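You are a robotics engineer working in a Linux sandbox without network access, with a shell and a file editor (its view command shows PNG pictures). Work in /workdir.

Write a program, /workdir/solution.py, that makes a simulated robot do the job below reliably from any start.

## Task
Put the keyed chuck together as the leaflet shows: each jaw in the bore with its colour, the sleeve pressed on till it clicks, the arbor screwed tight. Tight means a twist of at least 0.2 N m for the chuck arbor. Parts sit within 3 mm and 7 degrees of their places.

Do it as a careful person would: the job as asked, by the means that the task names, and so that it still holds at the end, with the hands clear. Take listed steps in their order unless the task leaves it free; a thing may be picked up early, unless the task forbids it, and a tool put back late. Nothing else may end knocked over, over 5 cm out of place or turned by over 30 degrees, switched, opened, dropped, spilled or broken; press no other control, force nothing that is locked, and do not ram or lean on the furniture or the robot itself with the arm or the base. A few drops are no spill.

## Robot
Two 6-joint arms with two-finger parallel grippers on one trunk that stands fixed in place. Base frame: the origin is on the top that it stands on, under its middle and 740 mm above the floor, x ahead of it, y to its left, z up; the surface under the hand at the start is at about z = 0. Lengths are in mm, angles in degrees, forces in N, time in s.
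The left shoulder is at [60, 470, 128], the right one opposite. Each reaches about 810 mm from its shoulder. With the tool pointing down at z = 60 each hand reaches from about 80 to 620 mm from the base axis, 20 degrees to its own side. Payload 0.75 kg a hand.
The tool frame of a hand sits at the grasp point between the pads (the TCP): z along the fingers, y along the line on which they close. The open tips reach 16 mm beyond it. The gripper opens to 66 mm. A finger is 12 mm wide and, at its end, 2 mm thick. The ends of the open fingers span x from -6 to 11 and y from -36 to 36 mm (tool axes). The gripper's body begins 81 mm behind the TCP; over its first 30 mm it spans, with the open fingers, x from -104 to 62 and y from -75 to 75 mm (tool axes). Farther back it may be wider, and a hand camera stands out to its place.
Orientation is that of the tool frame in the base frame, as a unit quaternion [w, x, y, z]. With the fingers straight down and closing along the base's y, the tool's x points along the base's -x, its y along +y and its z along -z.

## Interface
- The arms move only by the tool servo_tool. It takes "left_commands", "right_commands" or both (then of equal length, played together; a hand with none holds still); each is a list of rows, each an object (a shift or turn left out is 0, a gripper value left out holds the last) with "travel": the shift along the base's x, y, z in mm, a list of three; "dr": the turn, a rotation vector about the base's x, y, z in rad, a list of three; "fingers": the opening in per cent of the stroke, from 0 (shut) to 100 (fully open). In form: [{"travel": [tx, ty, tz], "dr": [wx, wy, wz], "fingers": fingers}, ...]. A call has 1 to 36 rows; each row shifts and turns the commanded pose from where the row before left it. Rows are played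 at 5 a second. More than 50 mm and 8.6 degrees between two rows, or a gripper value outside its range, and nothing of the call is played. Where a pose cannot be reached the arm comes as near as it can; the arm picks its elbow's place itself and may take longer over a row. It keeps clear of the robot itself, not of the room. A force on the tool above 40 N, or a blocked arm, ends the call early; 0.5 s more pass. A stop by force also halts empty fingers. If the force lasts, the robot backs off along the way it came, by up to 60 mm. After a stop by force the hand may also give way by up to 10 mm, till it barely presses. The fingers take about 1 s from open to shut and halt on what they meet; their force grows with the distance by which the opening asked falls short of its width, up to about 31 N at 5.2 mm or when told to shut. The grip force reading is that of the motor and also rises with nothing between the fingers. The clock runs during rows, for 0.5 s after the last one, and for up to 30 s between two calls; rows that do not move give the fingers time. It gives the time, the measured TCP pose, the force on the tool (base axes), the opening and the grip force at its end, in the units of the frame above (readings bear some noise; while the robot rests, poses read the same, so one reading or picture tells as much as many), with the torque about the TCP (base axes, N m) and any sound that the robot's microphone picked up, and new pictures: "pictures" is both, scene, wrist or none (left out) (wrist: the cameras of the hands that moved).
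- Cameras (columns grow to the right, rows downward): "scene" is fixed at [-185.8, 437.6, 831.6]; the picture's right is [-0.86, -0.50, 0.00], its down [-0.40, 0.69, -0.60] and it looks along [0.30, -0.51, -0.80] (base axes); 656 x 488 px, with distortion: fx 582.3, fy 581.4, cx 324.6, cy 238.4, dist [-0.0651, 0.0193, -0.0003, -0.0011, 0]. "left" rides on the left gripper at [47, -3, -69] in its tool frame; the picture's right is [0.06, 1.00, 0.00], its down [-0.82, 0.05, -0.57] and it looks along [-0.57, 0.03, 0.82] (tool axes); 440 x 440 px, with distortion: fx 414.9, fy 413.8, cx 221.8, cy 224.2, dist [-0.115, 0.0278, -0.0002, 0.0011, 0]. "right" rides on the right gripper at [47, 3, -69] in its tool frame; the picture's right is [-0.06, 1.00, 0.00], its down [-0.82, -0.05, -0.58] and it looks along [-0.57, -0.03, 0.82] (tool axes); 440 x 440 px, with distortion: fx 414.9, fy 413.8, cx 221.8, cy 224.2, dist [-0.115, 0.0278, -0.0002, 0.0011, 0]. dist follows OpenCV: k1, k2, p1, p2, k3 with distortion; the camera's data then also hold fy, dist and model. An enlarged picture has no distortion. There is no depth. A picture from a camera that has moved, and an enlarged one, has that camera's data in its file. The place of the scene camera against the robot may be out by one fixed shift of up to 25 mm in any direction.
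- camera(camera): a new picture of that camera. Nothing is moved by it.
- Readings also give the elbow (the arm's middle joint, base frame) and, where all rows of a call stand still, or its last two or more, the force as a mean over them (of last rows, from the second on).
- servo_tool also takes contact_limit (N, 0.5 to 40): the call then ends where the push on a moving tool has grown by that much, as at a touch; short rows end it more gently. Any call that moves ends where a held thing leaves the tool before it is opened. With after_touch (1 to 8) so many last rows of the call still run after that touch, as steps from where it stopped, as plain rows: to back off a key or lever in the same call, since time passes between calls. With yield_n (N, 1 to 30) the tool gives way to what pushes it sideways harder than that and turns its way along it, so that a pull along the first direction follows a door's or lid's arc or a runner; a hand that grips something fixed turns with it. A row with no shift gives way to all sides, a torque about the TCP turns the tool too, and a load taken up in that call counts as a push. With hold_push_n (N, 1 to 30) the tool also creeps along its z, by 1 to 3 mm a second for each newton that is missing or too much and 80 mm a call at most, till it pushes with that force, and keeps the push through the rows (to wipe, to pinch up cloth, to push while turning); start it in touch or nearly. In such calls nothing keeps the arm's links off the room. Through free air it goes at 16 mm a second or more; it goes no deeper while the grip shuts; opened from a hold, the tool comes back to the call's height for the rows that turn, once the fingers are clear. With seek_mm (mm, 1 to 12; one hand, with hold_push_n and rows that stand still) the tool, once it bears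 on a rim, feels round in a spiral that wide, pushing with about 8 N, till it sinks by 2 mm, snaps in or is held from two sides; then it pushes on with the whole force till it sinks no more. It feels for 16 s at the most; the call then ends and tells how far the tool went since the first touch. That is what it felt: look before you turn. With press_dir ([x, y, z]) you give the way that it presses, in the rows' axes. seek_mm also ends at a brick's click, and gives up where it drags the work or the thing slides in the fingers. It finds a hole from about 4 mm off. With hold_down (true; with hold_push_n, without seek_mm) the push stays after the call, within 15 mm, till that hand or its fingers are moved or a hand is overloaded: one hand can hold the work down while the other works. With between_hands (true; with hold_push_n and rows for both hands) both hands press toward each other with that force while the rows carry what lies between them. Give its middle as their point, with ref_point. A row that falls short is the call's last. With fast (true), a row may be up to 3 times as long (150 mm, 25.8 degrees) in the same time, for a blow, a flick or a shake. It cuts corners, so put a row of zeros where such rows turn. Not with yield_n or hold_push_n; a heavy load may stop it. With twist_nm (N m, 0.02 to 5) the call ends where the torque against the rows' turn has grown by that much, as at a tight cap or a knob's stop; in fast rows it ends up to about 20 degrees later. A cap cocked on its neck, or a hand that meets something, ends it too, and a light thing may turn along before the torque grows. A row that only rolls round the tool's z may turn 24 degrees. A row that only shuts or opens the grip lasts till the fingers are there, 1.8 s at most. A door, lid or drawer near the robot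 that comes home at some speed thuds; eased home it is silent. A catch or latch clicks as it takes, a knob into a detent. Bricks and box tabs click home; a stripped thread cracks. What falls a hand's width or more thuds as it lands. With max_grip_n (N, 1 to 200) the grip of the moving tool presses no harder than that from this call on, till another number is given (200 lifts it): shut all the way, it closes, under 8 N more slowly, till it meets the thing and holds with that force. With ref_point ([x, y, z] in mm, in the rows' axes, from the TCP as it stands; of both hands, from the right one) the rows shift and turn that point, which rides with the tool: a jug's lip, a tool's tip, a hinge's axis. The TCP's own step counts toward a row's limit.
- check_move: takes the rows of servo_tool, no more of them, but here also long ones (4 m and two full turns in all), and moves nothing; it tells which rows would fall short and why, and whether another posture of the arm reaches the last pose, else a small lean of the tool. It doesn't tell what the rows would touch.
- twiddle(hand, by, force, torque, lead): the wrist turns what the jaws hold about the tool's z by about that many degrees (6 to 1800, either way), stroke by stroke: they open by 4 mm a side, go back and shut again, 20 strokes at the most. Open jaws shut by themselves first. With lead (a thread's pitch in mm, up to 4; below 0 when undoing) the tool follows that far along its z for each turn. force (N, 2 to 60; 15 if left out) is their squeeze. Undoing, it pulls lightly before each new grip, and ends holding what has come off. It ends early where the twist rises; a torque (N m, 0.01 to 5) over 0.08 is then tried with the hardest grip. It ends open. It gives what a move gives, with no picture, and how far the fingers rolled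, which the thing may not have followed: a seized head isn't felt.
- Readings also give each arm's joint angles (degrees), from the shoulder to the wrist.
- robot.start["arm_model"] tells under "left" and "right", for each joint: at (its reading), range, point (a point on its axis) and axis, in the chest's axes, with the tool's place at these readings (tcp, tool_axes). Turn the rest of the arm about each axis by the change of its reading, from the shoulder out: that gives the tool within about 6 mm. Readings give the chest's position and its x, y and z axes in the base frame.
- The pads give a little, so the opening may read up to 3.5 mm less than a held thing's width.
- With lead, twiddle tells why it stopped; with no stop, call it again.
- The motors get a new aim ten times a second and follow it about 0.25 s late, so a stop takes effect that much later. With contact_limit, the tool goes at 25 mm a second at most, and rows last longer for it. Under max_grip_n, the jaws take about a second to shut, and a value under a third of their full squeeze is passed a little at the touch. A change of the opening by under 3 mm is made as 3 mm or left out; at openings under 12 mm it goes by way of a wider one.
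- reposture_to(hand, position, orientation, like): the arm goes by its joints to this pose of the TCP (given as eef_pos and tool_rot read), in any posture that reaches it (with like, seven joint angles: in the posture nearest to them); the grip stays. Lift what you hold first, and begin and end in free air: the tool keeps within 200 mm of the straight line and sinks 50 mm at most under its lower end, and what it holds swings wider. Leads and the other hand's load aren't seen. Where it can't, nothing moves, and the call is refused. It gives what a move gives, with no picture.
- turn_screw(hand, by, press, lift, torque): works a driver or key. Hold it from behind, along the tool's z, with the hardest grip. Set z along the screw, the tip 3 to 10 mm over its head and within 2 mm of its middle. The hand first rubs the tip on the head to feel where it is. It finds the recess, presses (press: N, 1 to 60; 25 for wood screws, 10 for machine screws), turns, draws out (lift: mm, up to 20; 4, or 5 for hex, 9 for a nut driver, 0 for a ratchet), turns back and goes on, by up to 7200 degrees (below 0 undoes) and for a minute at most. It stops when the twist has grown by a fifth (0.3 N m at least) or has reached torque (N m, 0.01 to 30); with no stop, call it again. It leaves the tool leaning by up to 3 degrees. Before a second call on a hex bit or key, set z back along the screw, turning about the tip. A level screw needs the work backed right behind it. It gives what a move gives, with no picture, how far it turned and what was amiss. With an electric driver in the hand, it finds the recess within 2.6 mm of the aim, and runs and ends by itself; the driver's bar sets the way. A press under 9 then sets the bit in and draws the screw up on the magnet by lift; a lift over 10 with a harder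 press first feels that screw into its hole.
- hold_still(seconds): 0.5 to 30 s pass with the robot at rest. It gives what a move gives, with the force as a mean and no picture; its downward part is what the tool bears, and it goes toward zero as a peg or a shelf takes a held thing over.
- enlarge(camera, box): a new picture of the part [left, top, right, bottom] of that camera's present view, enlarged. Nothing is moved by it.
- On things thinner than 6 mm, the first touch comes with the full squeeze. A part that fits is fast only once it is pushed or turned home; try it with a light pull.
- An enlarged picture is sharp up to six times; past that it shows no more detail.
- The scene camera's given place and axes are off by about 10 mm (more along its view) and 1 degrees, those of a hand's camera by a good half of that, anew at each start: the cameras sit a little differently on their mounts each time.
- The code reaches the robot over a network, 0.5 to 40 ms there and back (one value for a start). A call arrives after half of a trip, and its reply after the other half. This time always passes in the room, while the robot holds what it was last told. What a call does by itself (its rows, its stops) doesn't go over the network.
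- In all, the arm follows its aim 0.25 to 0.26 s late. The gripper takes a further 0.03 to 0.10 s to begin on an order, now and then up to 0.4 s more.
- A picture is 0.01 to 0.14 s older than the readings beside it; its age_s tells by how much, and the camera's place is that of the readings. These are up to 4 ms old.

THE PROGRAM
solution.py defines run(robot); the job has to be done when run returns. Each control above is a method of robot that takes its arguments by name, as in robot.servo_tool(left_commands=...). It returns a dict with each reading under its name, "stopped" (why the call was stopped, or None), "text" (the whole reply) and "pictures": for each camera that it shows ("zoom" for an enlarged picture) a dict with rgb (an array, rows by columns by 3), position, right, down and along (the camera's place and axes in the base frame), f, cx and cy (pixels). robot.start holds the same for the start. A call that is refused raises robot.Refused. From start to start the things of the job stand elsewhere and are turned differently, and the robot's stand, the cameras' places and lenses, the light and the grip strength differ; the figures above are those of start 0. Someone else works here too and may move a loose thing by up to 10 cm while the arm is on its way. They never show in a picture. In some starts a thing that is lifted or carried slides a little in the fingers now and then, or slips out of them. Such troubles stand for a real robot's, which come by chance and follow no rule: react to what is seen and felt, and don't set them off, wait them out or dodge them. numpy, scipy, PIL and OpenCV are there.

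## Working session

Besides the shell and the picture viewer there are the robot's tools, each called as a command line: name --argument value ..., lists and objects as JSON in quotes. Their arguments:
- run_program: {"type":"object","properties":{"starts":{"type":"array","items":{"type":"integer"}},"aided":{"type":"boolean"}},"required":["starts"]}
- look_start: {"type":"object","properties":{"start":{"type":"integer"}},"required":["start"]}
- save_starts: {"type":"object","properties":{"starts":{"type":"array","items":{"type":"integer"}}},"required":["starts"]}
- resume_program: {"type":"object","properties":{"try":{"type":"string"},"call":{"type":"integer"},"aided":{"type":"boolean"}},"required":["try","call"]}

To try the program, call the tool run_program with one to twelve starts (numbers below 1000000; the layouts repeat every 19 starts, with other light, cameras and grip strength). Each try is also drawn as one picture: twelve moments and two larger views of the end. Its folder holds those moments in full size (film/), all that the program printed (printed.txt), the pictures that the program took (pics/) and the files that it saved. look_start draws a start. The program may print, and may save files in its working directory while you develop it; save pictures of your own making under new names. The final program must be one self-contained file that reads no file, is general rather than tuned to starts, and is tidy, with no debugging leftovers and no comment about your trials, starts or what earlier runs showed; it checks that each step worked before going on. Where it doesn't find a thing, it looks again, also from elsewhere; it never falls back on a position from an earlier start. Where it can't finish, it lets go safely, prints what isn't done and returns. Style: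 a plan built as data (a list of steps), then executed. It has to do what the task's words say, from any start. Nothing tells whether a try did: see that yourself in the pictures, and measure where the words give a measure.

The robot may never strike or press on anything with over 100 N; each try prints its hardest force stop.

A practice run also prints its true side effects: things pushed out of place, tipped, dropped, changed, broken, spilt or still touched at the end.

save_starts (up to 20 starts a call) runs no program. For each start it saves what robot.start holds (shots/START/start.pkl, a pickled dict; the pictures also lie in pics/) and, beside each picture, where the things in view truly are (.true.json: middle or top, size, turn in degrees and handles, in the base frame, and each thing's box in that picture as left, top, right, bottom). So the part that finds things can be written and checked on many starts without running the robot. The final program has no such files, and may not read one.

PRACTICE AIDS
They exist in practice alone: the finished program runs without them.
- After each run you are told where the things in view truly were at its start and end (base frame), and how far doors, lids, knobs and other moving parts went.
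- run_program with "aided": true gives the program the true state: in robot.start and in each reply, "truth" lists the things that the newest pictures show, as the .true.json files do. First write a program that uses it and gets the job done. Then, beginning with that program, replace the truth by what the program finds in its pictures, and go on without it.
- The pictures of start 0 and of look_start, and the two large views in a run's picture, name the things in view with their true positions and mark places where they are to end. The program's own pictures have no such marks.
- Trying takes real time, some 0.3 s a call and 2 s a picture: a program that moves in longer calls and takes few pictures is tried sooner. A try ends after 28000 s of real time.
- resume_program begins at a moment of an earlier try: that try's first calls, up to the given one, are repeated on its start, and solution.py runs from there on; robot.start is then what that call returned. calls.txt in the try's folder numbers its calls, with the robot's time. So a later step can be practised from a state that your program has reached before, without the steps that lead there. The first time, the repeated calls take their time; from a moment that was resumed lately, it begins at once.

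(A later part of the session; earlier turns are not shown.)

```bash
cd /workdir; cat src/h_job.py
```

```text
# ---------------------------------------------------------------- the job

TWIST = .26
STRETCHES = {'left': (135, 245), 'middle': (135, 0), 'right': (135, -245), 'far left': (350, 390), 'far right': (350, -390)}
SCAN = [(70, 95), (-50, 95), (-50, 0), (70, 0), (70, -95), (-50, -95)]
CLOSE_SCAN = [(125, 120), (35, 130), (-65, 120), (-65, 40), (35, 50), (125, 40),
              (125, -40), (35, -50), (-65, -40), (-65, -120), (35, -130), (125, -120)]


class Job:
    def __init__(self, robot):
        self.sounds = []
        self.hands = {name: Hand(robot, name, self.sounds) for name in SIDES}
        self.world, self.calibration, self.place, self.boards, self.overview, self.done = World(), None, None, {}, {}, set()

    # ------------------------------------------------------------ getting about

    def go(self, hand, pose, width=None):
        for other in self.hands.values():
            if other is not hand and other.side * other.pose[1, 3] < 370:
                self.park(other)
        hand.play(route(self.world, hand, pose, width))

    def park(self, hand):
        hand.play(route(self.world, hand, parking(hand)), pace=45)

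    def look_at(self, hand, target, distance, tilt, unlike=(), skip=()):
        pose = viewpoint(self.world, hand, target, distance, tilt, unlike, skip)
        if pose is None:
            raise Trouble('no place from which the %s hand can look' % hand.name)
        self.go(hand, pose, STROKE)
        if hand.width < STROKE - 5:
            hand.spread(STROKE)
        return hand.look()

    # ------------------------------------------------------------ finding things

    def survey(self):
        """Finds the fingers, the body, the boards and the leaflet, and learns the arms' errors."""
        self.calibration, self.boards = Calibration({name: hand.model for name, hand in self.hands.items()}), {}
        for hand in self.hands.values():
            if self.overview:
                self.park(hand)
            else:
                hand.play(hand.straight(shift(220, hand.pose[1, 3], 280) @ DOWN, parking(hand), step=40), pace=45)
        for hand in self.hands.values():
            spots = ((110, 320), (195, 300), (195, 170), (100, 170), (190, 20))
            views = self.overview[hand.name] = self.sweep(hand, [(x, y * hand.side) for x, y in spots], 265)
            hand.eye, share = find_fingers([view.picture for view in views], hand.model.mount, hand.width)
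            if share < .5:
                raise Trouble('the %s fingers were not made out' % hand.name)
            self.measure(4 * [hand], self.overviews(hand.name)[::-1])
            self.find_board(hand)
        self.measure(list(self.hands.values()))
        self.find_leaflet()

    def sweep(self, hand, spots, height):
        """Pictures from above those of the spots that the hand can get to."""
        views = []
        for x, y in spots:
            poses = np.array([overhead(x + aside, y, height + rise, lean)
                              for rise in (0, 35) for aside in (0, -25, 25, -50, 50) for lean in (35, 26, 16)])
            free = (hand.margin(hand.joints(poses)) > 1) & (self.world.hand_room(poses, hand.width) > 20)
            with contextlib.suppress(Trouble):
                if free.any():
                    self.go(hand, poses[free.argmax()])
                    views.append(hand.look())
        return views

    def measure(self, hands, at_hand=()):
        """Learns the arms' errors from looks at the body by these hands in turn, all over again if the looks do not agree.

        The last of the hands finds the body first, if it can in the views that are at hand.
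        """
        calibration, earlier = self.calibration, list(self.calibration.sightings)
        for strain in (4.5, 5.5, 6.5, 8):
            self.place = None
            if not any(self.see_body(view) is not None for view in at_hand):
                self.seek_body(hands[-1:])
            self.find_leaflet()
            views, place, missed = [], self.place, 0
            for hand, tilt in zip(hands, (24, 36, 24, 36)):
                views.append(self.look_at(hand, apply(self.world.body, 55 * Z), 215, tilt, views, [BODY]))
                missed += self.see_body(views[-1]) is None
            if missed <= len(hands) / 4 and self.place == place and all(calibration.strain(hand.name) < strain for hand in hands):
                return
            calibration.sightings, at_hand = list(earlier), ()
            calibration.solve()
        raise Trouble('the chuck body does not keep still')

    def overviews(self, *names):
        return [self.hands[name].place_view(view) for name in names for view in self.overview[name]]

    def find_leaflet(self):
        """Finds the line of the leaflet's foot, and then its ends along that line."""
        views = [view for view in self.overviews(*self.overview) if view.pose[0, 3] > 150]
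        pose = find_flat(views, LEAFLET, (200, 420, -220, 220), [], range(-130, -49, 2)).pose
        matches = [fit(views, LEAFLET, pose @ shift(x, 0, 0), ((1, 1, 3), 5), slop=(.7, 3)) for x in range(-150, 151, 10)]
        self.world.fixed['leaflet'] = LEAFLET, max(matches, key=lambda match: match.share * match.count ** .3).pose

    def find_board(self, hand):
        """Finds the board on a hand's side, which serves as a further landmark."""
        shape, calibration = JAW_BOARD if hand.side > 0 else SLEEVE_BOARD, self.calibration
        board = find_flat(self.overviews(hand.name), shape, (0, 280, *sorted(hand.side * np.array([80, 360]))), [(BODY, self.world.body)])
        if board.share < .45:
            raise Trouble('the board on the %s was not found' % hand.name)
        place = calibration.new_place(board.pose)
        self.boards[hand.name + ' board'] = shape, place
        for view in self.overview[hand.name][:4]:
            hand.place_view(view)
            match = fit([view], shape, view.slide(shape, calibration.pose(place), 20, scales=np.arange(.96, 1.041, .01)), (1.5, 5))
            if match.share > .55:
                calibration.add(calibration.sighting(view, match, place))
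        calibration.weed(place)
        self.update()

    def check_board(self, views, spot):
        """Takes note if the board on the side of a spot has been shifted; it then serves as a landmark no longer."""
        name = 'left board' if spot[1] > 0 else 'right board'
        shape, pose = self.world.fixed[name]
        covers = self.world.things(shape)
        match = fit(views, shape, pose, ((.01, .01, 2), (6, 6, 1.5)), covers, guess=views[0].slide(shape, pose, 36, covers))
        if match.share < .4 and len(views) > 2:
            match = find_flat(views, shape, (-40, 320, spot[1] - 190, spot[1] + 190), covers)
        moved = shift(0, 0, pose[2, 3] - match.pose[2, 3]) @ match.pose
        if match.share > .55 and match.count > 60 and norm(apply(moved @ inv(pose), spot) - spot) > 3.5:
            self.boards.pop(name, None)
            self.world.fixed[name] = shape, moved

    def update(self):
        self.world.move_body(self.calibration.pose(self.place))
        self.world.fixed.update({name: (shape, self.calibration.pose(place)) for name, (shape, place) in self.boards.items()})

    def body_covers(self, view, pose):
        hand = view.hand
        return self.world.fitted(pose) + ([(hand.held.shape, view.grip @ hand.hold)] if hand.held else [])

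    def see_body(self, view, search=True):
        """The body's pose as a view shows it, or None. What is seen also improves the arm's model."""
        world, calibration, covers, match = self.world, self.calibration, functools.partial(self.body_covers, view), None
        if self.place is not None:
            guess = view.slide(BODY, world.body, 14 if search else 6, covers(world.body))
            match = fit([view], BODY, world.body, (1.5, 4) if search else (.5, 1.2), covers(guess), guess=guess)
        if search and (match is None or match.share < .55 or match.count < 60):
            match = max(filter(None, (match, find_body(view, covers))), key=quality, default=None)
        if match is None or match.share < (.45 if match.count > 60 else .6) or match.count < 35 or angle(match.pose[:3, 2], Z) > 12:
            return None
        if self.place is None or calibration.surprise(calibration.sighting(view, match, self.place)) > 5.5:
            if not search:
                return None
            self.place = calibration.new_place(match.pose)
        calibration.add(calibration.sighting(view, match, self.place))
        self.update()
        view.hand.place_view(view)
        return fit([view], BODY, world.body, (.15, (.7, .7, .4)), covers(world.body), (4, 3, 2), slop=(.01, .05)).pose

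    def seek_body(self, hands):
        """Looks for the body over the middle of the table, best with an empty hand."""
        for hand in sorted(hands, key=lambda hand: (hand.held is not None, abs(hand.pose[1, 3]))):
            for y in (0, 70, -70):
                if any(self.see_body(view) is not None for view in self.sweep(hand, [(170, y)], 250)):
                    return
        raise Trouble('the chuck body was not found')

    def sight_body(self, hand, goal):
        """Looks at the body with the hand turned as at a pose near it, from where it shows past the hand's load."""
        world, view, options = self.world, copy.copy(self.overview[hand.name][0]), []
        offsets = lattice(*[np.arange(-66, 67, 22)] * 2, (0, 20, 45, 70))
        poses = np.array([shift(offset) @ goal for offset in offsets])
        free = (world.load_room(hand, poses, hand.width) > 9) & (hand.margin(hand.joints(poses)) > 0)
        for distance, k in sorted(zip(norm(offsets[free], axis=1) / 40, np.flatnonzero(free))):
            if options and min(options)[0] < distance - 6:
                break
            view.grip, view.pose, view.covers = poses[k], poses[k] @ hand.eye, [(fingers_shape(hand.width), poses[k])]
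            options.append((distance - min(len(view.outline(BODY, world.body, self.body_covers(view, world.body))) / 40, 6), k))
        if not options:
            raise Trouble('no place from which the %s hand can see the chuck' % hand.name)
        self.go(hand, poses[min(options)[1]])
        view = hand.look()
        if hand.held:
            self.see_hold(hand, view)
        return self.see_body(view)

    def approach(self, hand, goal):
        """Makes sure of the body from near a pose given in its frame; tells whether it stands where it was thought to."""
        before = self.world.body
        if self.sight_body(hand, before @ goal) is None:
            self.seek_body(self.hands.values())
        return alike(self.world.body, before, 8, 4)

    def scan(self, hand, stretch, parts, spots=SCAN):
        """Looks for parts on a stretch of the table: quickly for those that show clearly, then thoroughly."""
        world, (x, y) = self.world, STRETCHES[stretch]
        box, views = (x - 205, x + 205, y - 205, y + 205), self.sweep(hand, [(x + dx, y + hand.side * dy) for dx, dy in spots], 170)
        if not views:
            return
        if stretch in SIDES:
            self.check_board(views, np.array([x, y, 0]))
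        for known, floors, places, least in (([*world.fixed.values(), (BODY, world.body)], (0, 9), 4, .52), ([], FLOORS, 12, .27)):
            chart = Chart(views, box, 1.7, known)
            allowed = world.clearance(np.dstack([chart.grid, np.full(chart.grid.shape[:2], 25)]), JAW_BOARD, SLEEVE_BOARD, *world.parts) > 4
            for part in parts:
                if part.pose is None:
                    for other in world.parts:
                        if other.pose is not None and (known or other.shape is part.shape):
                            chart.forget(apply(other.pose, other.shape.points))
                    merit, covers = functools.partial(world.merit, part), world.things()
                    matches = find_part(chart, part.shape, ways_to_lie(part.shape, rests(part.kind, floors), 15), covers, merit, places, 7, allowed)
                    matches += [fit(views, part.shape, pose, (3, 2), covers, (5, 3, 2)) for pose in world.holders(part)]
                    part.leads = [match.pose for match in sorted(matches, key=merit, reverse=True)[:3] if merit(match) > least]
                    part.pose = part.leads.pop(0) if part.leads else None

    def find_parts(self):
        for hand in self.hands.values():
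            self.scan(hand, hand.name, [part for part in self.world.parts if part.side == hand.name])

    def nearest_hands(self, part, y):
        """The hands, the one that is better placed for a part at this y first."""
        return sorted(self.hands.values(), key=lambda hand: -hand.side * y - 80 * (hand.name == part.side))

    def locate(self, part):
        """Makes sure of a part's pose; where it is not as expected, the table is searched."""
        for stretch in (None, *sorted(STRETCHES, key=lambda name: norm(np.subtract(STRETCHES[name], (135, part.last_y))))):
            if stretch:
                self.scan(self.nearest_hands(part, STRETCHES[stretch][1])[0], stretch, [part], CLOSE_SCAN)
            while part.pose is not None:
                if self.examine(part):
                    part.last_y, part.leads = part.middle()[1], []
                    return
                part.pose = part.leads.pop(0) if part.leads else None
        part.on_body = part.seat = free_seats(self.world, part)[0] if part.seat is None else part.seat
        raise Trouble('the %s was not found on the table' % part.name)

    def examine(self, part):
        """Takes two close looks at where a part is thought to be, and two more in doubt; tells whether it is there."""
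        world, middle, views = self.world, part.middle(), []
        hand = next((hand for hand in self.nearest_hands(part, middle[1]) if viewpoint(world, hand, middle, 165, 12) is not None), None)
        if hand is None:
            return False
        for tilts, enough in (((12, 36), .48), ((24, 48), .32)):
            for tilt in tilts:
                views.append(self.look_at(hand, middle, 165, tilt, views, [part.shape]))
            self.check_board(views[-2:], middle)
            match = world.identify(part, views)
            merit = world.merit(part, match) if match else 0
            if merit > enough:
                part.pose = world.grounded(part, match.pose)
                return True
            if merit < .27:
                break
        return False

    # ------------------------------------------------------------ taking a part

    def pick(self, hand, part, grasp, grip):
        """Takes a part and lifts it."""
        hold, opening = inv(grip) @ part.pose, safe_opening(self.world, part, grasp, grip)
        hand.spread(opening)
        self.go(hand, grip @ shift(0, 0, -30))
        view, covers = hand.look(), self.world.things(part)
        match = fit([view], part.shape, part.pose, (1.5, 1.5), covers, (6, 4, 3, 2), slop=(.01, .05),
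                    guess=view.slide(part.shape, part.pose, 16, covers))
< truncated lines 265-453 >
... chuck; a part that is not there has to be fetched anew.

        It returns enlarged views of what lies within `close_up` mm of their middle.
        """
        world, hand, views, close_ups = self.world, self.hand_at_chuck(), [], []
        world.move_body(world.body)
        target = np.mean([part.middle() for part in parts], 0)
        target[2] = apply(parts[0].pose, parts[0].shape.points)[:, 2].max() - 25 * (parts[0].kind == 'arbor')
        for tilt in (24, 40):
            views.append(self.look_at(hand, target, 155, tilt, views, [part.shape for part in parts]))
            if self.see_body(views[-1]) is None and len(views) == 1:
                self.seek_body(self.hands.values())
                raise Trouble('the chuck body was not where it had been')
            if close_up:
                close_ups.append(hand.enlarge(views[-1], target, close_up))
        views = [hand.place_view(view) for view in views]
        for part in parts:
            guesses = [part.pose] + [world.body @ part.seat @ offset for offset in STRAYS[part.kind]]
            matches = [fit(views, part.shape, guess, (4, 2.5), world.things(part), (6, 4, 3, 2)) for guess in guesses]
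            match = max(matches, key=lambda match: quality(match) - (part.kind == 'half') * gap(match.pose, part.pose)[1] / 250)
            part.pose, part.on_body = match.pose, inv(world.body) @ match.pose
            if quality(match) < .3:
                part.pose, part.on_body, part.seat, part.last_y = None, None, None, world.body[1, 3]
                self.done.discard(part.name)
                raise Trouble('the %s is not on the chuck' % part.name)
        return [hand.place_view(view) for view in close_ups]

    def seated(self, part):
        """Whether a part sits well enough for the next step; a jaw or the ring that hangs is pressed down."""
        distance, degrees = {'jaw': (2.5, 7), 'half': (9, 20), 'sleeve': (11, 6), 'ring': (1.8, 5), 'arbor': (10, 7)}[part.kind]
        for pressed in range(3):
            self.inspect(part)
            if part.astray()[0] < distance + .7 * pressed and part.astray()[1] < degrees:
                if part.kind in ('jaw', 'ring'):
                    part.on_body = part.seat
                return True
            if pressed == 2 or part.kind not in ('jaw', 'ring') or part.astray()[1] > 12 or norm((inv(part.seat) @ part.on_body)[:2, 3]) > 3:
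                break
            self.press(part, 2 if part.kind == 'jaw' else 22, 8)
        return False

    def come_to(self, hand, pose, width):
        """Brings the empty fingers to a pose in the body's frame; returns the body's pose as it shows from there."""
        for _ in range(3):
            before = self.world.body
            self.go(hand, before @ pose @ shift(0, 0, -25), width)
            hand.spread(width)
            body = self.see_body(hand.look())
            if body is None and not self.approach(hand, pose @ shift(0, 0, -25)):
                continue
            if alike(self.world.body, before, 5, 4):
                if body is None:
                    body = self.world.body
                    self.go(hand, body @ pose @ shift(0, 0, -25))
                hand.play(hand.straight(body @ pose), pace=6)
                hand.settle(body @ pose, within=1, weights=(1, 1, .7))
                return body
        raise Trouble('the chuck body does not keep still')

    def press(self, part, width, force):
        """Pushes on the top of a part on the chuck with both fingertips, ever harder, till it snaps or the force is reached."""
        world, hand = self.world, self.hand_at_chuck()
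        top = part.seat @ shift(0, 0, apply(inv(part.seat) @ part.on_body, part.shape.points)[:, 2].max() + 6)
        poses = np.array([top @ turn(Z, spin) @ turn(Y, lean) @ DOWN @ shift(np.clip(-lean / 3, -5, 5), 0, -TIP)
                          for spin, lean in lattice(range(0, 360, 15), range(-40, 41, 5))])
        cost = 3 * (1 + poses[:, 2, 2]) + np.abs(hand.joints(world.body @ poses) - hand.q).max(1) / 90
        for trial in (shift(-10 * top[:3, 2]) @ poses, poses @ shift(0, 0, -25)):
            cost += pose_costs(world, hand, world.body @ trial, (width,), part, need=-1)
        if cost.min() >= NEVER / 9:
            raise Trouble('the %s cannot be pressed' % part.name)
        body = self.come_to(hand, poses[cost.argmin()], width)
        pose, way, heard = body @ poses[cost.argmin()], -(body @ top)[:3, 2], len(self.sounds)
        for push in np.r_[4, 4, 4, 4, np.arange(8, force + 1, 4)]:
            goal = shift(way * (-hand.miss(pose, TIP * Z) @ way)) @ pose
            if not hand.play([hand.joints(goal)], touching=True, push=(push * way, TIP * Z)) or 'snap' in self.sounds[heard:]:
                break
        hand.relax()
        hand.play(hand.straight(pose), pace=6)

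    def read_nut(self):
        """How the halves lie on the collar: the turn of their split, their gape across it and their slip along it."""
        world, halves = self.world, self.world.halves()
        close_ups = self.inspect(*halves, close_up=31)
        for half in halves:
            if angle(half.on_body[:3, 2], Z) > 8 or half.on_body[2, 3] > COLLAR + 3:
                self.reject(half, 'does not lie on the collar')
        apart, ring = (halves[0].on_body - halves[1].on_body)[:3, 3], halves[0].seat.copy()
        ring[:2, 3] = np.mean([half.on_body[:2, 3] for half in halves], 0)
        if apart @ ring[:3, 0] > .5:
            ring = ring @ turn(Z, np.mean([heading((inv(half.seat) @ half.on_body)[:3, 0]) for half in halves]))
        else:
            ring = ring @ turn(Z, split_turn(close_ups, world.body @ ring, world.things(*halves)))
        gape, slip, _ = apart @ ring[:3, :3]
        return wrap(heading(ring[:3, 0]), 180), max(gape, 0), slip

    def close_nut(self):
        """Brings the halves together round the jaws and turns their split to where the leaflet shows it."""
        halves = self.world.halves()
        if self.world.part('sleeve').on_body is not None:
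            return
        for leeway in np.arange(8) / 4:
            yaw, gape, slip = self.read_nut()
            if abs(slip) > 4.2 and gape < 1:
                self.reject(halves[1], 'has slid past the other half')
            finished = abs(yaw) < 3.2 + leeway and np.hypot(gape, slip) < 1.2 + leeway
            if not finished:
                sweep = -yaw * (abs(yaw) >= 3.2 + leeway and abs(slip) < 1.7 + leeway)
                yaw += self.grip_nut(yaw, sweep, heading((gape + 1, slip)))
            for half in halves:
                half.seats = nut_seats(yaw)
                half.on_body = half.seat = min(half.seats, key=lambda seat: gap(seat, half.on_body)[1])
            if finished:
                return
        raise Trouble('the nut does not close')

    def grip_nut(self, yaw, sweep, offset):
        """Turns the nut by up to `sweep` and returns that turn, or just closes the fingers to its width, aslant by `offset`.

        Under a firm grip the halves slide past each other, unless it is nearly square to their split.
        """
        def bias(azimuths):
            slant = wrap(azimuths - 90, 180)
            if sweep:
                return np.abs(slant) / 12 + 9 * (np.abs(slant) > 11) + NEVER * (np.abs(slant) > 21)
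            return ((slant - np.clip(.8 * offset, -35, 35)) / 12) ** 2

        world, centre = self.world, shift(0, 0, COLLAR + 6) @ turn(Z, yaw)
        sweeps = [(sweep, 0), (sweep / 2, 6), (sweep / 4, 12)]
        hand, grips = best_orbit(world, self.hands, world.body @ centre, 12.5, (STROKE, 52), world.halves(), sweeps, bias)
        body = self.come_to(hand, centre @ grips[0], STROKE)
        if sweep:
            hand.squeeze(10)
            hand.play([hand.joints(body @ centre @ grip) for grip in grips[1:]], pace=20, touching=True, twist_nm=.4)
            hand.relax()
        else:
            hand.spread(48.4)
        hand.spread(62)
        self.withdraw(hand)
        return heading((grips[-1] @ inv(grips[0]))[:3, 0])

    def clicked(self):
        return self.sounds[-1:] == ['snap']

    def click_sleeve(self):
        """Presses the sleeve on till it clicks."""
        sleeve = self.world.part('sleeve')
        for _ in range(3):
            if not self.clicked():
                self.press(sleeve, 38, 32)
            self.inspect(sleeve)
            if self.clicked() or sleeve.astray()[1] > 5:
                break
        if sleeve.astray()[0] > (3.5 if self.clicked() or sleeve.fast else 1):
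            self.reject(sleeve, 'does not go home')
        if not self.clicked():
            print('the sleeve was pressed fully down, but no click was heard')
        sleeve.on_body = sleeve.seat

    def screw(self, turns):
        """Turns the arbor in, stroke by stroke, by so many turns or till it has resisted twice; tells whether it has.

        Once it has resisted the strokes are short, since fingers that slip on it drag the stand along.
        """
        world, arbor, stops = self.world, self.world.part('arbor'), []
        height = arbor.on_body[2, 3]
        hand, grips = best_orbit(world, self.hands, world.body @ shift(0, 0, height + 25), 9, (38, 26), [arbor],
                                 [(-sweep, 600 / sweep) for sweep in range(40, 171, 10)])
        axis = self.come_to(hand, shift(0, 0, height + 25) @ grips[0], 38)
        while turns > 0 and sum(stops[-4:]) < 2:
            if len(stops) % 5 == 4 or any(stops[-3:]):
                match = fit([hand.look()], ARBOR, axis @ shift(0, 0, height), (.3, (2, 2, .7)), world.things(arbor), slop=(.01, .05))
                if quality(match) > .3:
                    axis = shift(*(match.pose - axis)[:2, 3], 0) @ axis
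            resisted, gone = self.stroke(hand, axis @ shift(0, 0, height + 25) @ grips[:5 if any(stops[-3:]) else None])
            stops.append(resisted)
            turns, height = turns - max(gone, .05), max(height - PITCH * gone, arbor.seat[2, 3])
            arbor.on_body = shift(0, 0, height)
        world.move_body(world.body)
        self.withdraw(hand)
        return sum(stops[-4:]) == 2

    def stroke(self, hand, poses):
        """Grips the arbor, turns it along the poses and goes back open; returns whether it resisted, and the turns made."""
        path, head = [hand.joints(pose) for pose in poses], 9 * Z
        if hand.settle(poses[0], head, 1.6, weights=(1, 1, .8)) > 5:
            raise Trouble('the open fingers are held up at the arbor')
        hand.squeeze(200)
        if not 22 < hand.width < 28:
            raise Trouble('the fingers did not close properly on the arbor')
        whole = hand.play(path[1:], pace=42, touching=True, push=(-3 * Z, head), twist_nm=TWIST)
        resisted = 'torque' in (hand.reply['stopped'] or '')
        if whole and norm(hand.miss(poses[-1], head)[:2]) > 5.5:
            raise Trouble('the arbor has shifted')
        reached = int(np.argmin([gap(pose, hand.pose)[1] for pose in poses]))
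        hand.spread(38)
        hand.play(path[:max(reached, 1)][::-1], pace=42)
        return resisted, gap(poses[0], poses[reached])[1] / 360

    def tighten_arbor(self):
        """Screws the arbor down till it resists, or till the fingers have slipped on it at their hardest grip."""
        arbor, tight = self.world.part('arbor'), False
        for _ in range(6):
            self.inspect(arbor)
            if arbor.astray()[1] > 7:
                self.reject(arbor, 'stands askew')
            thread = max(arbor.on_body[2, 3] - arbor.seat[2, 3], 0)
            if thread < 1.5 and tight:
                return
            tight = self.screw(thread / PITCH + 1.3) or thread < 1.5
        raise Trouble('the arbor does not screw in')

    # ------------------------------------------------------------ after trouble

    def recover(self, lay_down):
        """Leaves both hands empty and free; what they held is laid down by `lay_down`."""
        for hand in self.hands.values():
            hand.balks.append(hand.q)
            hand.relax()
            part = hand.held
            if part and hand.lost_hold():
                hand.held, part.on_body, part.last_y = None, part.seat, hand.pose[1, 3]
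            if hand.held:
                lay_down(self, hand)
            elif hand.gripping:
                hand.spread(min(hand.width + 12, STROKE))

    def put_back(self, hand):
        self.draw_back(hand)
        self.set_down(hand)

    def unload(self, hand):
        """Lowers the held part where it is, as far as there is room, and lets it go."""
        part, poses = hand.held, np.array([shift(0, 0, -drop) @ hand.pose for drop in range(0, 400, 3)])
        free = (self.world.load_room(hand, poses, hand.width) > 1) & (hand.margin(hand.joints(poses)) > -1)
        hand.play([hand.q, *(hand.joints(pose) for pose in poses[1:free.argmin()])], pace=10, touching=True)
        self.let_go(hand)
        part.pose, part.on_body, part.last_y = None, part.seat, hand.pose[1, 3]


# ---------------------------------------------------------------- the plan

Step = collections.namedtuple('Step', 'name action arguments relies_on', defaults=[(), None])

PLAN = [
    Step('survey of the table', Job.survey),
    Step('search for the parts', Job.find_parts),
    *(Step(name, Job.install, [name]) for name in ('red jaw', 'yellow jaw', 'blue jaw', 'first nut half', 'second nut half')),
    Step('closing of the nut', Job.close_nut),
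    Step('sleeve', Job.install, ['sleeve'], 'closing of the nut'),
    Step('click of the sleeve', Job.click_sleeve, (), 'closing of the nut'),
    *(Step(name, Job.install, [name], 'click of the sleeve') for name in ('back ring', 'arbor')),
    Step('tightening of the arbor', Job.tighten_arbor, (), 'click of the sleeve'),
]
TRIES = 10


def execute(job, mishaps):
    """Works off the plan; after a mishap, it goes on with the first step that is not, or no longer, done."""
    setbacks = collections.Counter()
    while len(job.done) < len(PLAN) and max(setbacks.values(), default=0) < TRIES:
        step = next(step for step in PLAN if step.name not in job.done)
        try:
            step.action(job, *step.arguments)
            job.done.add(step.name)
        except mishaps as mishap:
            print('%s: %s' % (step.name, mishap))
            setbacks[step.name] += 1
            job.done.discard(step.relies_on)
            for lay_down in (Job.put_back, Job.put_back, Job.put_back, Job.unload):
                with contextlib.suppress(*mishaps):
                    job.recover(lay_down)
                    break


def run(robot):
    job, mishaps = Job(robot), (Trouble, robot.Refused, ValueError, LookupError, TypeError)
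    execute(job, mishaps)
    for hand in job.hands.values():
        with contextlib.suppress(*mishaps):
            job.park(hand)
    missing = [step.name for step in PLAN if step.name not in job.done]
    print('not done: ' + ', '.join(missing) if missing else 'the chuck is assembled')
```

```bash
cd /workdir; sed -n 262,456p src/h_job.py
```

```text
        view, covers = hand.look(), self.world.things(part)
        match = fit([view], part.shape, part.pose, (1.5, 1.5), covers, (6, 4, 3, 2), slop=(.01, .05),
                    guess=view.slide(part.shape, part.pose, 16, covers))
        if quality(match) < .35 or gap(match.pose, part.pose)[0] > 8:
            raise Trouble('the %s is no longer where it was' % part.name)
        ray, rise = apply(match.pose, part.shape.middle) - view.pose[:3, 3], apply(match.pose, part.shape.middle)[2] - part.middle()[2]
        seen = shift(ray / ray[2] * (np.clip(rise, -1, 1) - rise)) @ match.pose
        grip = hand.reachable(seen @ inv(hold))
        hand.play(hand.straight(grip @ shift(0, 0, -14)), pace=12)
        hand.settle(grip @ shift(0, 0, -14), within=1.5)
        hand.play(hand.straight(grip), pace=6)
        if hand.settle(grip, within=1.1, weights=(1, 1, 1)) < 4:
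            hand.squeeze(part.force)
        if not (hand.gripping and grasp.width - 5 < hand.width < grasp.width + 2):
            hand.spread(opening)
            self.withdraw(hand)
            raise Trouble('the fingers did not close properly on the %s' % part.name)
        hold = inv(hand.pose) @ seen
        hand.take(part, grasp, shift(0, apply(inv(grip) @ seen, grasp.site)[1] - apply(hold, grasp.site)[1], 0) @ hold)
        rise = part.pose[:3, 2] * 34 if part.kind in ('jaw', 'arbor') and part.pose[2, 2] > .9 else 22 * Z
        fitted, part.pose, part.on_body = part.on_body is not None, None, None
        if part.kind == 'sleeve':
            self.sounds.clear()
        if fitted:
            self.draw_back(hand)
        else:
            part.seat = None
            hand.play(hand.straight(hand.reachable(shift(rise) @ hand.pose)), pace=8)
        self.see_hold(hand, hand.look())

    def see_hold(self, hand, view):
        """Finds how the part lies between the fingers; one that has shifted there gets a new first hold."""
        part, view = hand.held, copy.copy(view)
        if hand.lost_hold():
            raise Trouble('the %s slipped out of the fingers' % part.name)
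        view.covers = [*view.covers, (BODY, self.world.body), *self.world.fitted(self.world.body)]
        hold, found = fit_hold(view, part.shape, hand.first_hold, hand.hold), find_hold(view, part.shape, hand.hold, hand.grasp.site)
        clarity, rival = evidence(view, part.shape, hold), evidence(view, part.shape, found)
        if rival > max(1.15 * clarity + (1.5 if clarity < .75 * hand.clarity else 6), 9):
            hand.first_hold, hold, clarity = found, found, rival
        if clarity > 4:
            hand.hold, hand.clarity = hold, clarity

    # ------------------------------------------------------------ bringing it to the chuck

    def present(self, hand, part):
        """Chooses a seat for the held part and brings the part before it; returns the part's spin."""
        world = self.world
        for _ in range(4):
            cost, [(seat, spin)] = seat_costs(world, hand, part, [hand.grasp._replace(pose=inv(hand.hold))], -1.4)
            if cost[0] >= NEVER / 9:
                raise Trouble('the %s cannot be fitted as it is held' % part.name)
            if self.approach(hand, seat @ part.way[0] @ spin @ inv(hand.hold)):
                break
        else:
            raise Trouble('the chuck body does not keep still')
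        part.seat = seat
        self.go(hand, world.body @ seat @ part.way[0] @ spin @ inv(hand.hold))
        return spin

    def aim(self, hand, body, pose, within):
        """Brings the held part to a pose in the body's frame and looks; returns the body's pose as it shows from there."""
        goal = hand.reachable(body @ pose @ inv(hand.hold))
        if gap(goal, hand.pose)[0] > 4:
            hand.play(hand.straight(goal), pace=8)
        hand.settle(goal, hand.hold[:3, 3], within)
        view = hand.look()
        self.see_hold(hand, view)
        seen = self.see_body(view, search=False)
        return body if seen is None else seen

    def slide_in(self, hand, near, home, force, short=2):
        """Moves the held part along a line in short steps, pushing where it is held up; tells whether it got through."""
        point, length = hand.hold[:3, 3], gap(near, home)[0]
        way = unit(apply(home, point) - apply(near, point))
        for gone in np.r_[np.arange(7, length - 2, 7), length]:
            goal = blend(near, home, gone / length)
            for push in (0, force / 2, force):
                hand.play(hand.straight(goal, step=3), pace=3, touching=True, push=(push * way, point))
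                if hand.miss(goal, point) @ way < 2:
                    break
            else:
                break
        through = hand.miss(home, point) @ way < short
        hand.relax()
        return through

    def lower(self, hand, part):
        """Brings the held part onto its seat. If it shifts in the fingers on the way, it is drawn back and presented anew."""
        planned = None
        for attempt, nudge in enumerate([*3 * [(0, 0)], (1, 0), (-.5, .9), (-.5, -.9), (-1.4, 0), (.7, -1.2), (.7, 1.2)]):
            if planned is None or not alike(hand.hold, planned, 5, 7):
                self.draw_back(hand)
                spin, planned = self.present(hand, part), hand.hold
                far, near, home = (part.seat @ offset @ spin for offset in part.way)
                if part.kind == 'half' and any(half.on_body is not None for half in self.world.halves()):
                    if overhang(inv(planned)) > 10.5:
                        raise Trouble('the fingers would push the other nut half off the collar')
                    home = home @ shift(max(overhang(inv(planned)) / 2 - 3, 0), 0, 0)
                body = self.aim(hand, self.world.body, far, 2)
            if alike(hand.hold, planned, 5, 7):
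                body = self.aim(hand, body, near, 1.5)
            if alike(hand.hold, planned, 5, 7):
                start, goal = (hand.reachable(shift(*nudge, 0) @ body @ pose @ inv(hand.hold)) for pose in (near, home))
                hand.settle(start, hand.hold[:3, 3], part.play, weights=(1, 1, .3))
                through = self.slide_in(hand, start, goal, part.push, part.short + (part.kind == 'ring') * attempt / 3)
                if through and part.kind in ('half', 'sleeve'):
                    hand.settle(goal, apply(hand.hold, 2 * part.shape.middle * Z), .8, weights=(1, 1, .3))
                self.see_hold(hand, hand.look())
                off = inv(body @ home) @ hand.pose @ hand.hold
                if through and norm(off[:2, 3]) < 4.5 and off[2, 3] < part.short + 3 and angle(off[:3, 2], Z) < 9:
                    return
        raise Trouble('the %s does not go into its place' % part.name)

    def draw_back(self, hand):
        """Draws the held part clear of its seat, the way it came; one that sticks is let go where it is."""
        part = hand.held
        for offset in part.way[1::-1] if part.seat is not None else ():
            seat, here = self.world.body @ part.seat, (hand.pose @ hand.hold)[:3, 3]
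            goal = hand.reachable(shift((seat @ offset)[:3, 3] - here) @ hand.pose)
            if norm(offset[:3, 3]) > norm(here - seat[:3, 3]) + 1 and not self.slide_in(hand, hand.pose, goal, 14, 8):
                part.on_body, part.fast = inv(self.world.body) @ hand.pose @ hand.hold, True
                self.let_go(hand)
                raise Trouble('the %s sticks in the chuck' % part.name)
        part.seat = None

    def let_go(self, hand):
        part, pose = hand.held, hand.pose @ hand.hold
        hand.spread(min(hand.grasp.width + (4.5 if part.kind == 'jaw' else 7), STROKE))
        hand.held, part.pose = None, pose
        self.withdraw(hand)

    def withdraw(self, hand):
        """Draws the fingers back along themselves, as far as the arm reaches."""
        path = [np.clip(q, JOINT_LOW - 1, JOINT_HIGH + 1) for q in hand.straight(hand.pose @ shift(0, 0, -30))]
        hand.play([hand.q, *(q for q in path if hand.margin(q) > -1.5)], pace=10)

    def set_down(self, hand, wished=()):
        """Lays the held part down; if it shifts in the fingers on the way, its place is chosen anew."""
        part = hand.held
        for _ in range(3):
            grip, planned = laying_grip(self.world, hand, wished), hand.hold
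            rest = grip @ planned
            lift = shift(0, 0, 30 if part.kind in ('jaw', 'arbor') and rest[2, 2] > .9 else 14)
            self.go(hand, hand.reachable(lift @ grip))
            self.see_hold(hand, hand.look())
            if alike(hand.hold, planned, 4, 5):
                grip = hand.reachable(rest @ inv(hand.hold))
                break
        hand.settle(hand.reachable(lift @ grip), hand.hold[:3, 3], 1.2)
        self.slide_in(hand, hand.pose, shift(0, 0, -1) @ grip, 3)
        self.let_go(hand)
        part.pose = rest

    def fetch(self, part):
        """Takes a loose part so that it can be fitted, by way of other resting places if need be; returns the hand."""
        for _ in range(5):
            self.locate(part)
            move = allowed_move(best_move, self.world, self.hands, part)
            self.pick(move.hand, part, move.grasp, move.grip)
            if move.rests is None:
                return move.hand
            self.set_down(move.hand, move.rests)
        raise Trouble('the %s does not come to lie so that it can be fitted' % part.name)

    def reject(self, part, fault):
        """Takes a badly fitted part off the chuck again."""
        self.done.discard(part.name)
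        move = allowed_move(easiest_move, self.world, self.hands, part)
        self.pick(move.hand, part, move.grasp, move.grip)
        raise Trouble('the %s %s' % (part.name, fault))

    def install(self, name):
        """Brings a part onto its seat and makes sure of it there."""
        world, part = self.world, self.world.part(name)
        if part.on_body is None:
            if part.kind == 'half' and all(half.on_body is None for half in world.halves()):
                choose_nut_seats(world, self.hands)
            hand = self.fetch(part)
            self.lower(hand, part)
            part.on_body = part.seat
            self.let_go(hand)
        if not self.seated(part):
            self.reject(part, 'does not sit in its place')

    # ------------------------------------------------------------ work at the chuck

    def hand_at_chuck(self):
        return min(self.hands.values(), key=lambda hand: norm(hand.pose[:3, 3] - self.world.body[:3, 3]))

    def inspect(self, *parts, close_up=0):
        """Finds how parts sit on the chuck; a part that is not there has to be fetched anew.

        It returns enlarged views of what lies within `close_up` mm of their middle.
        """
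```

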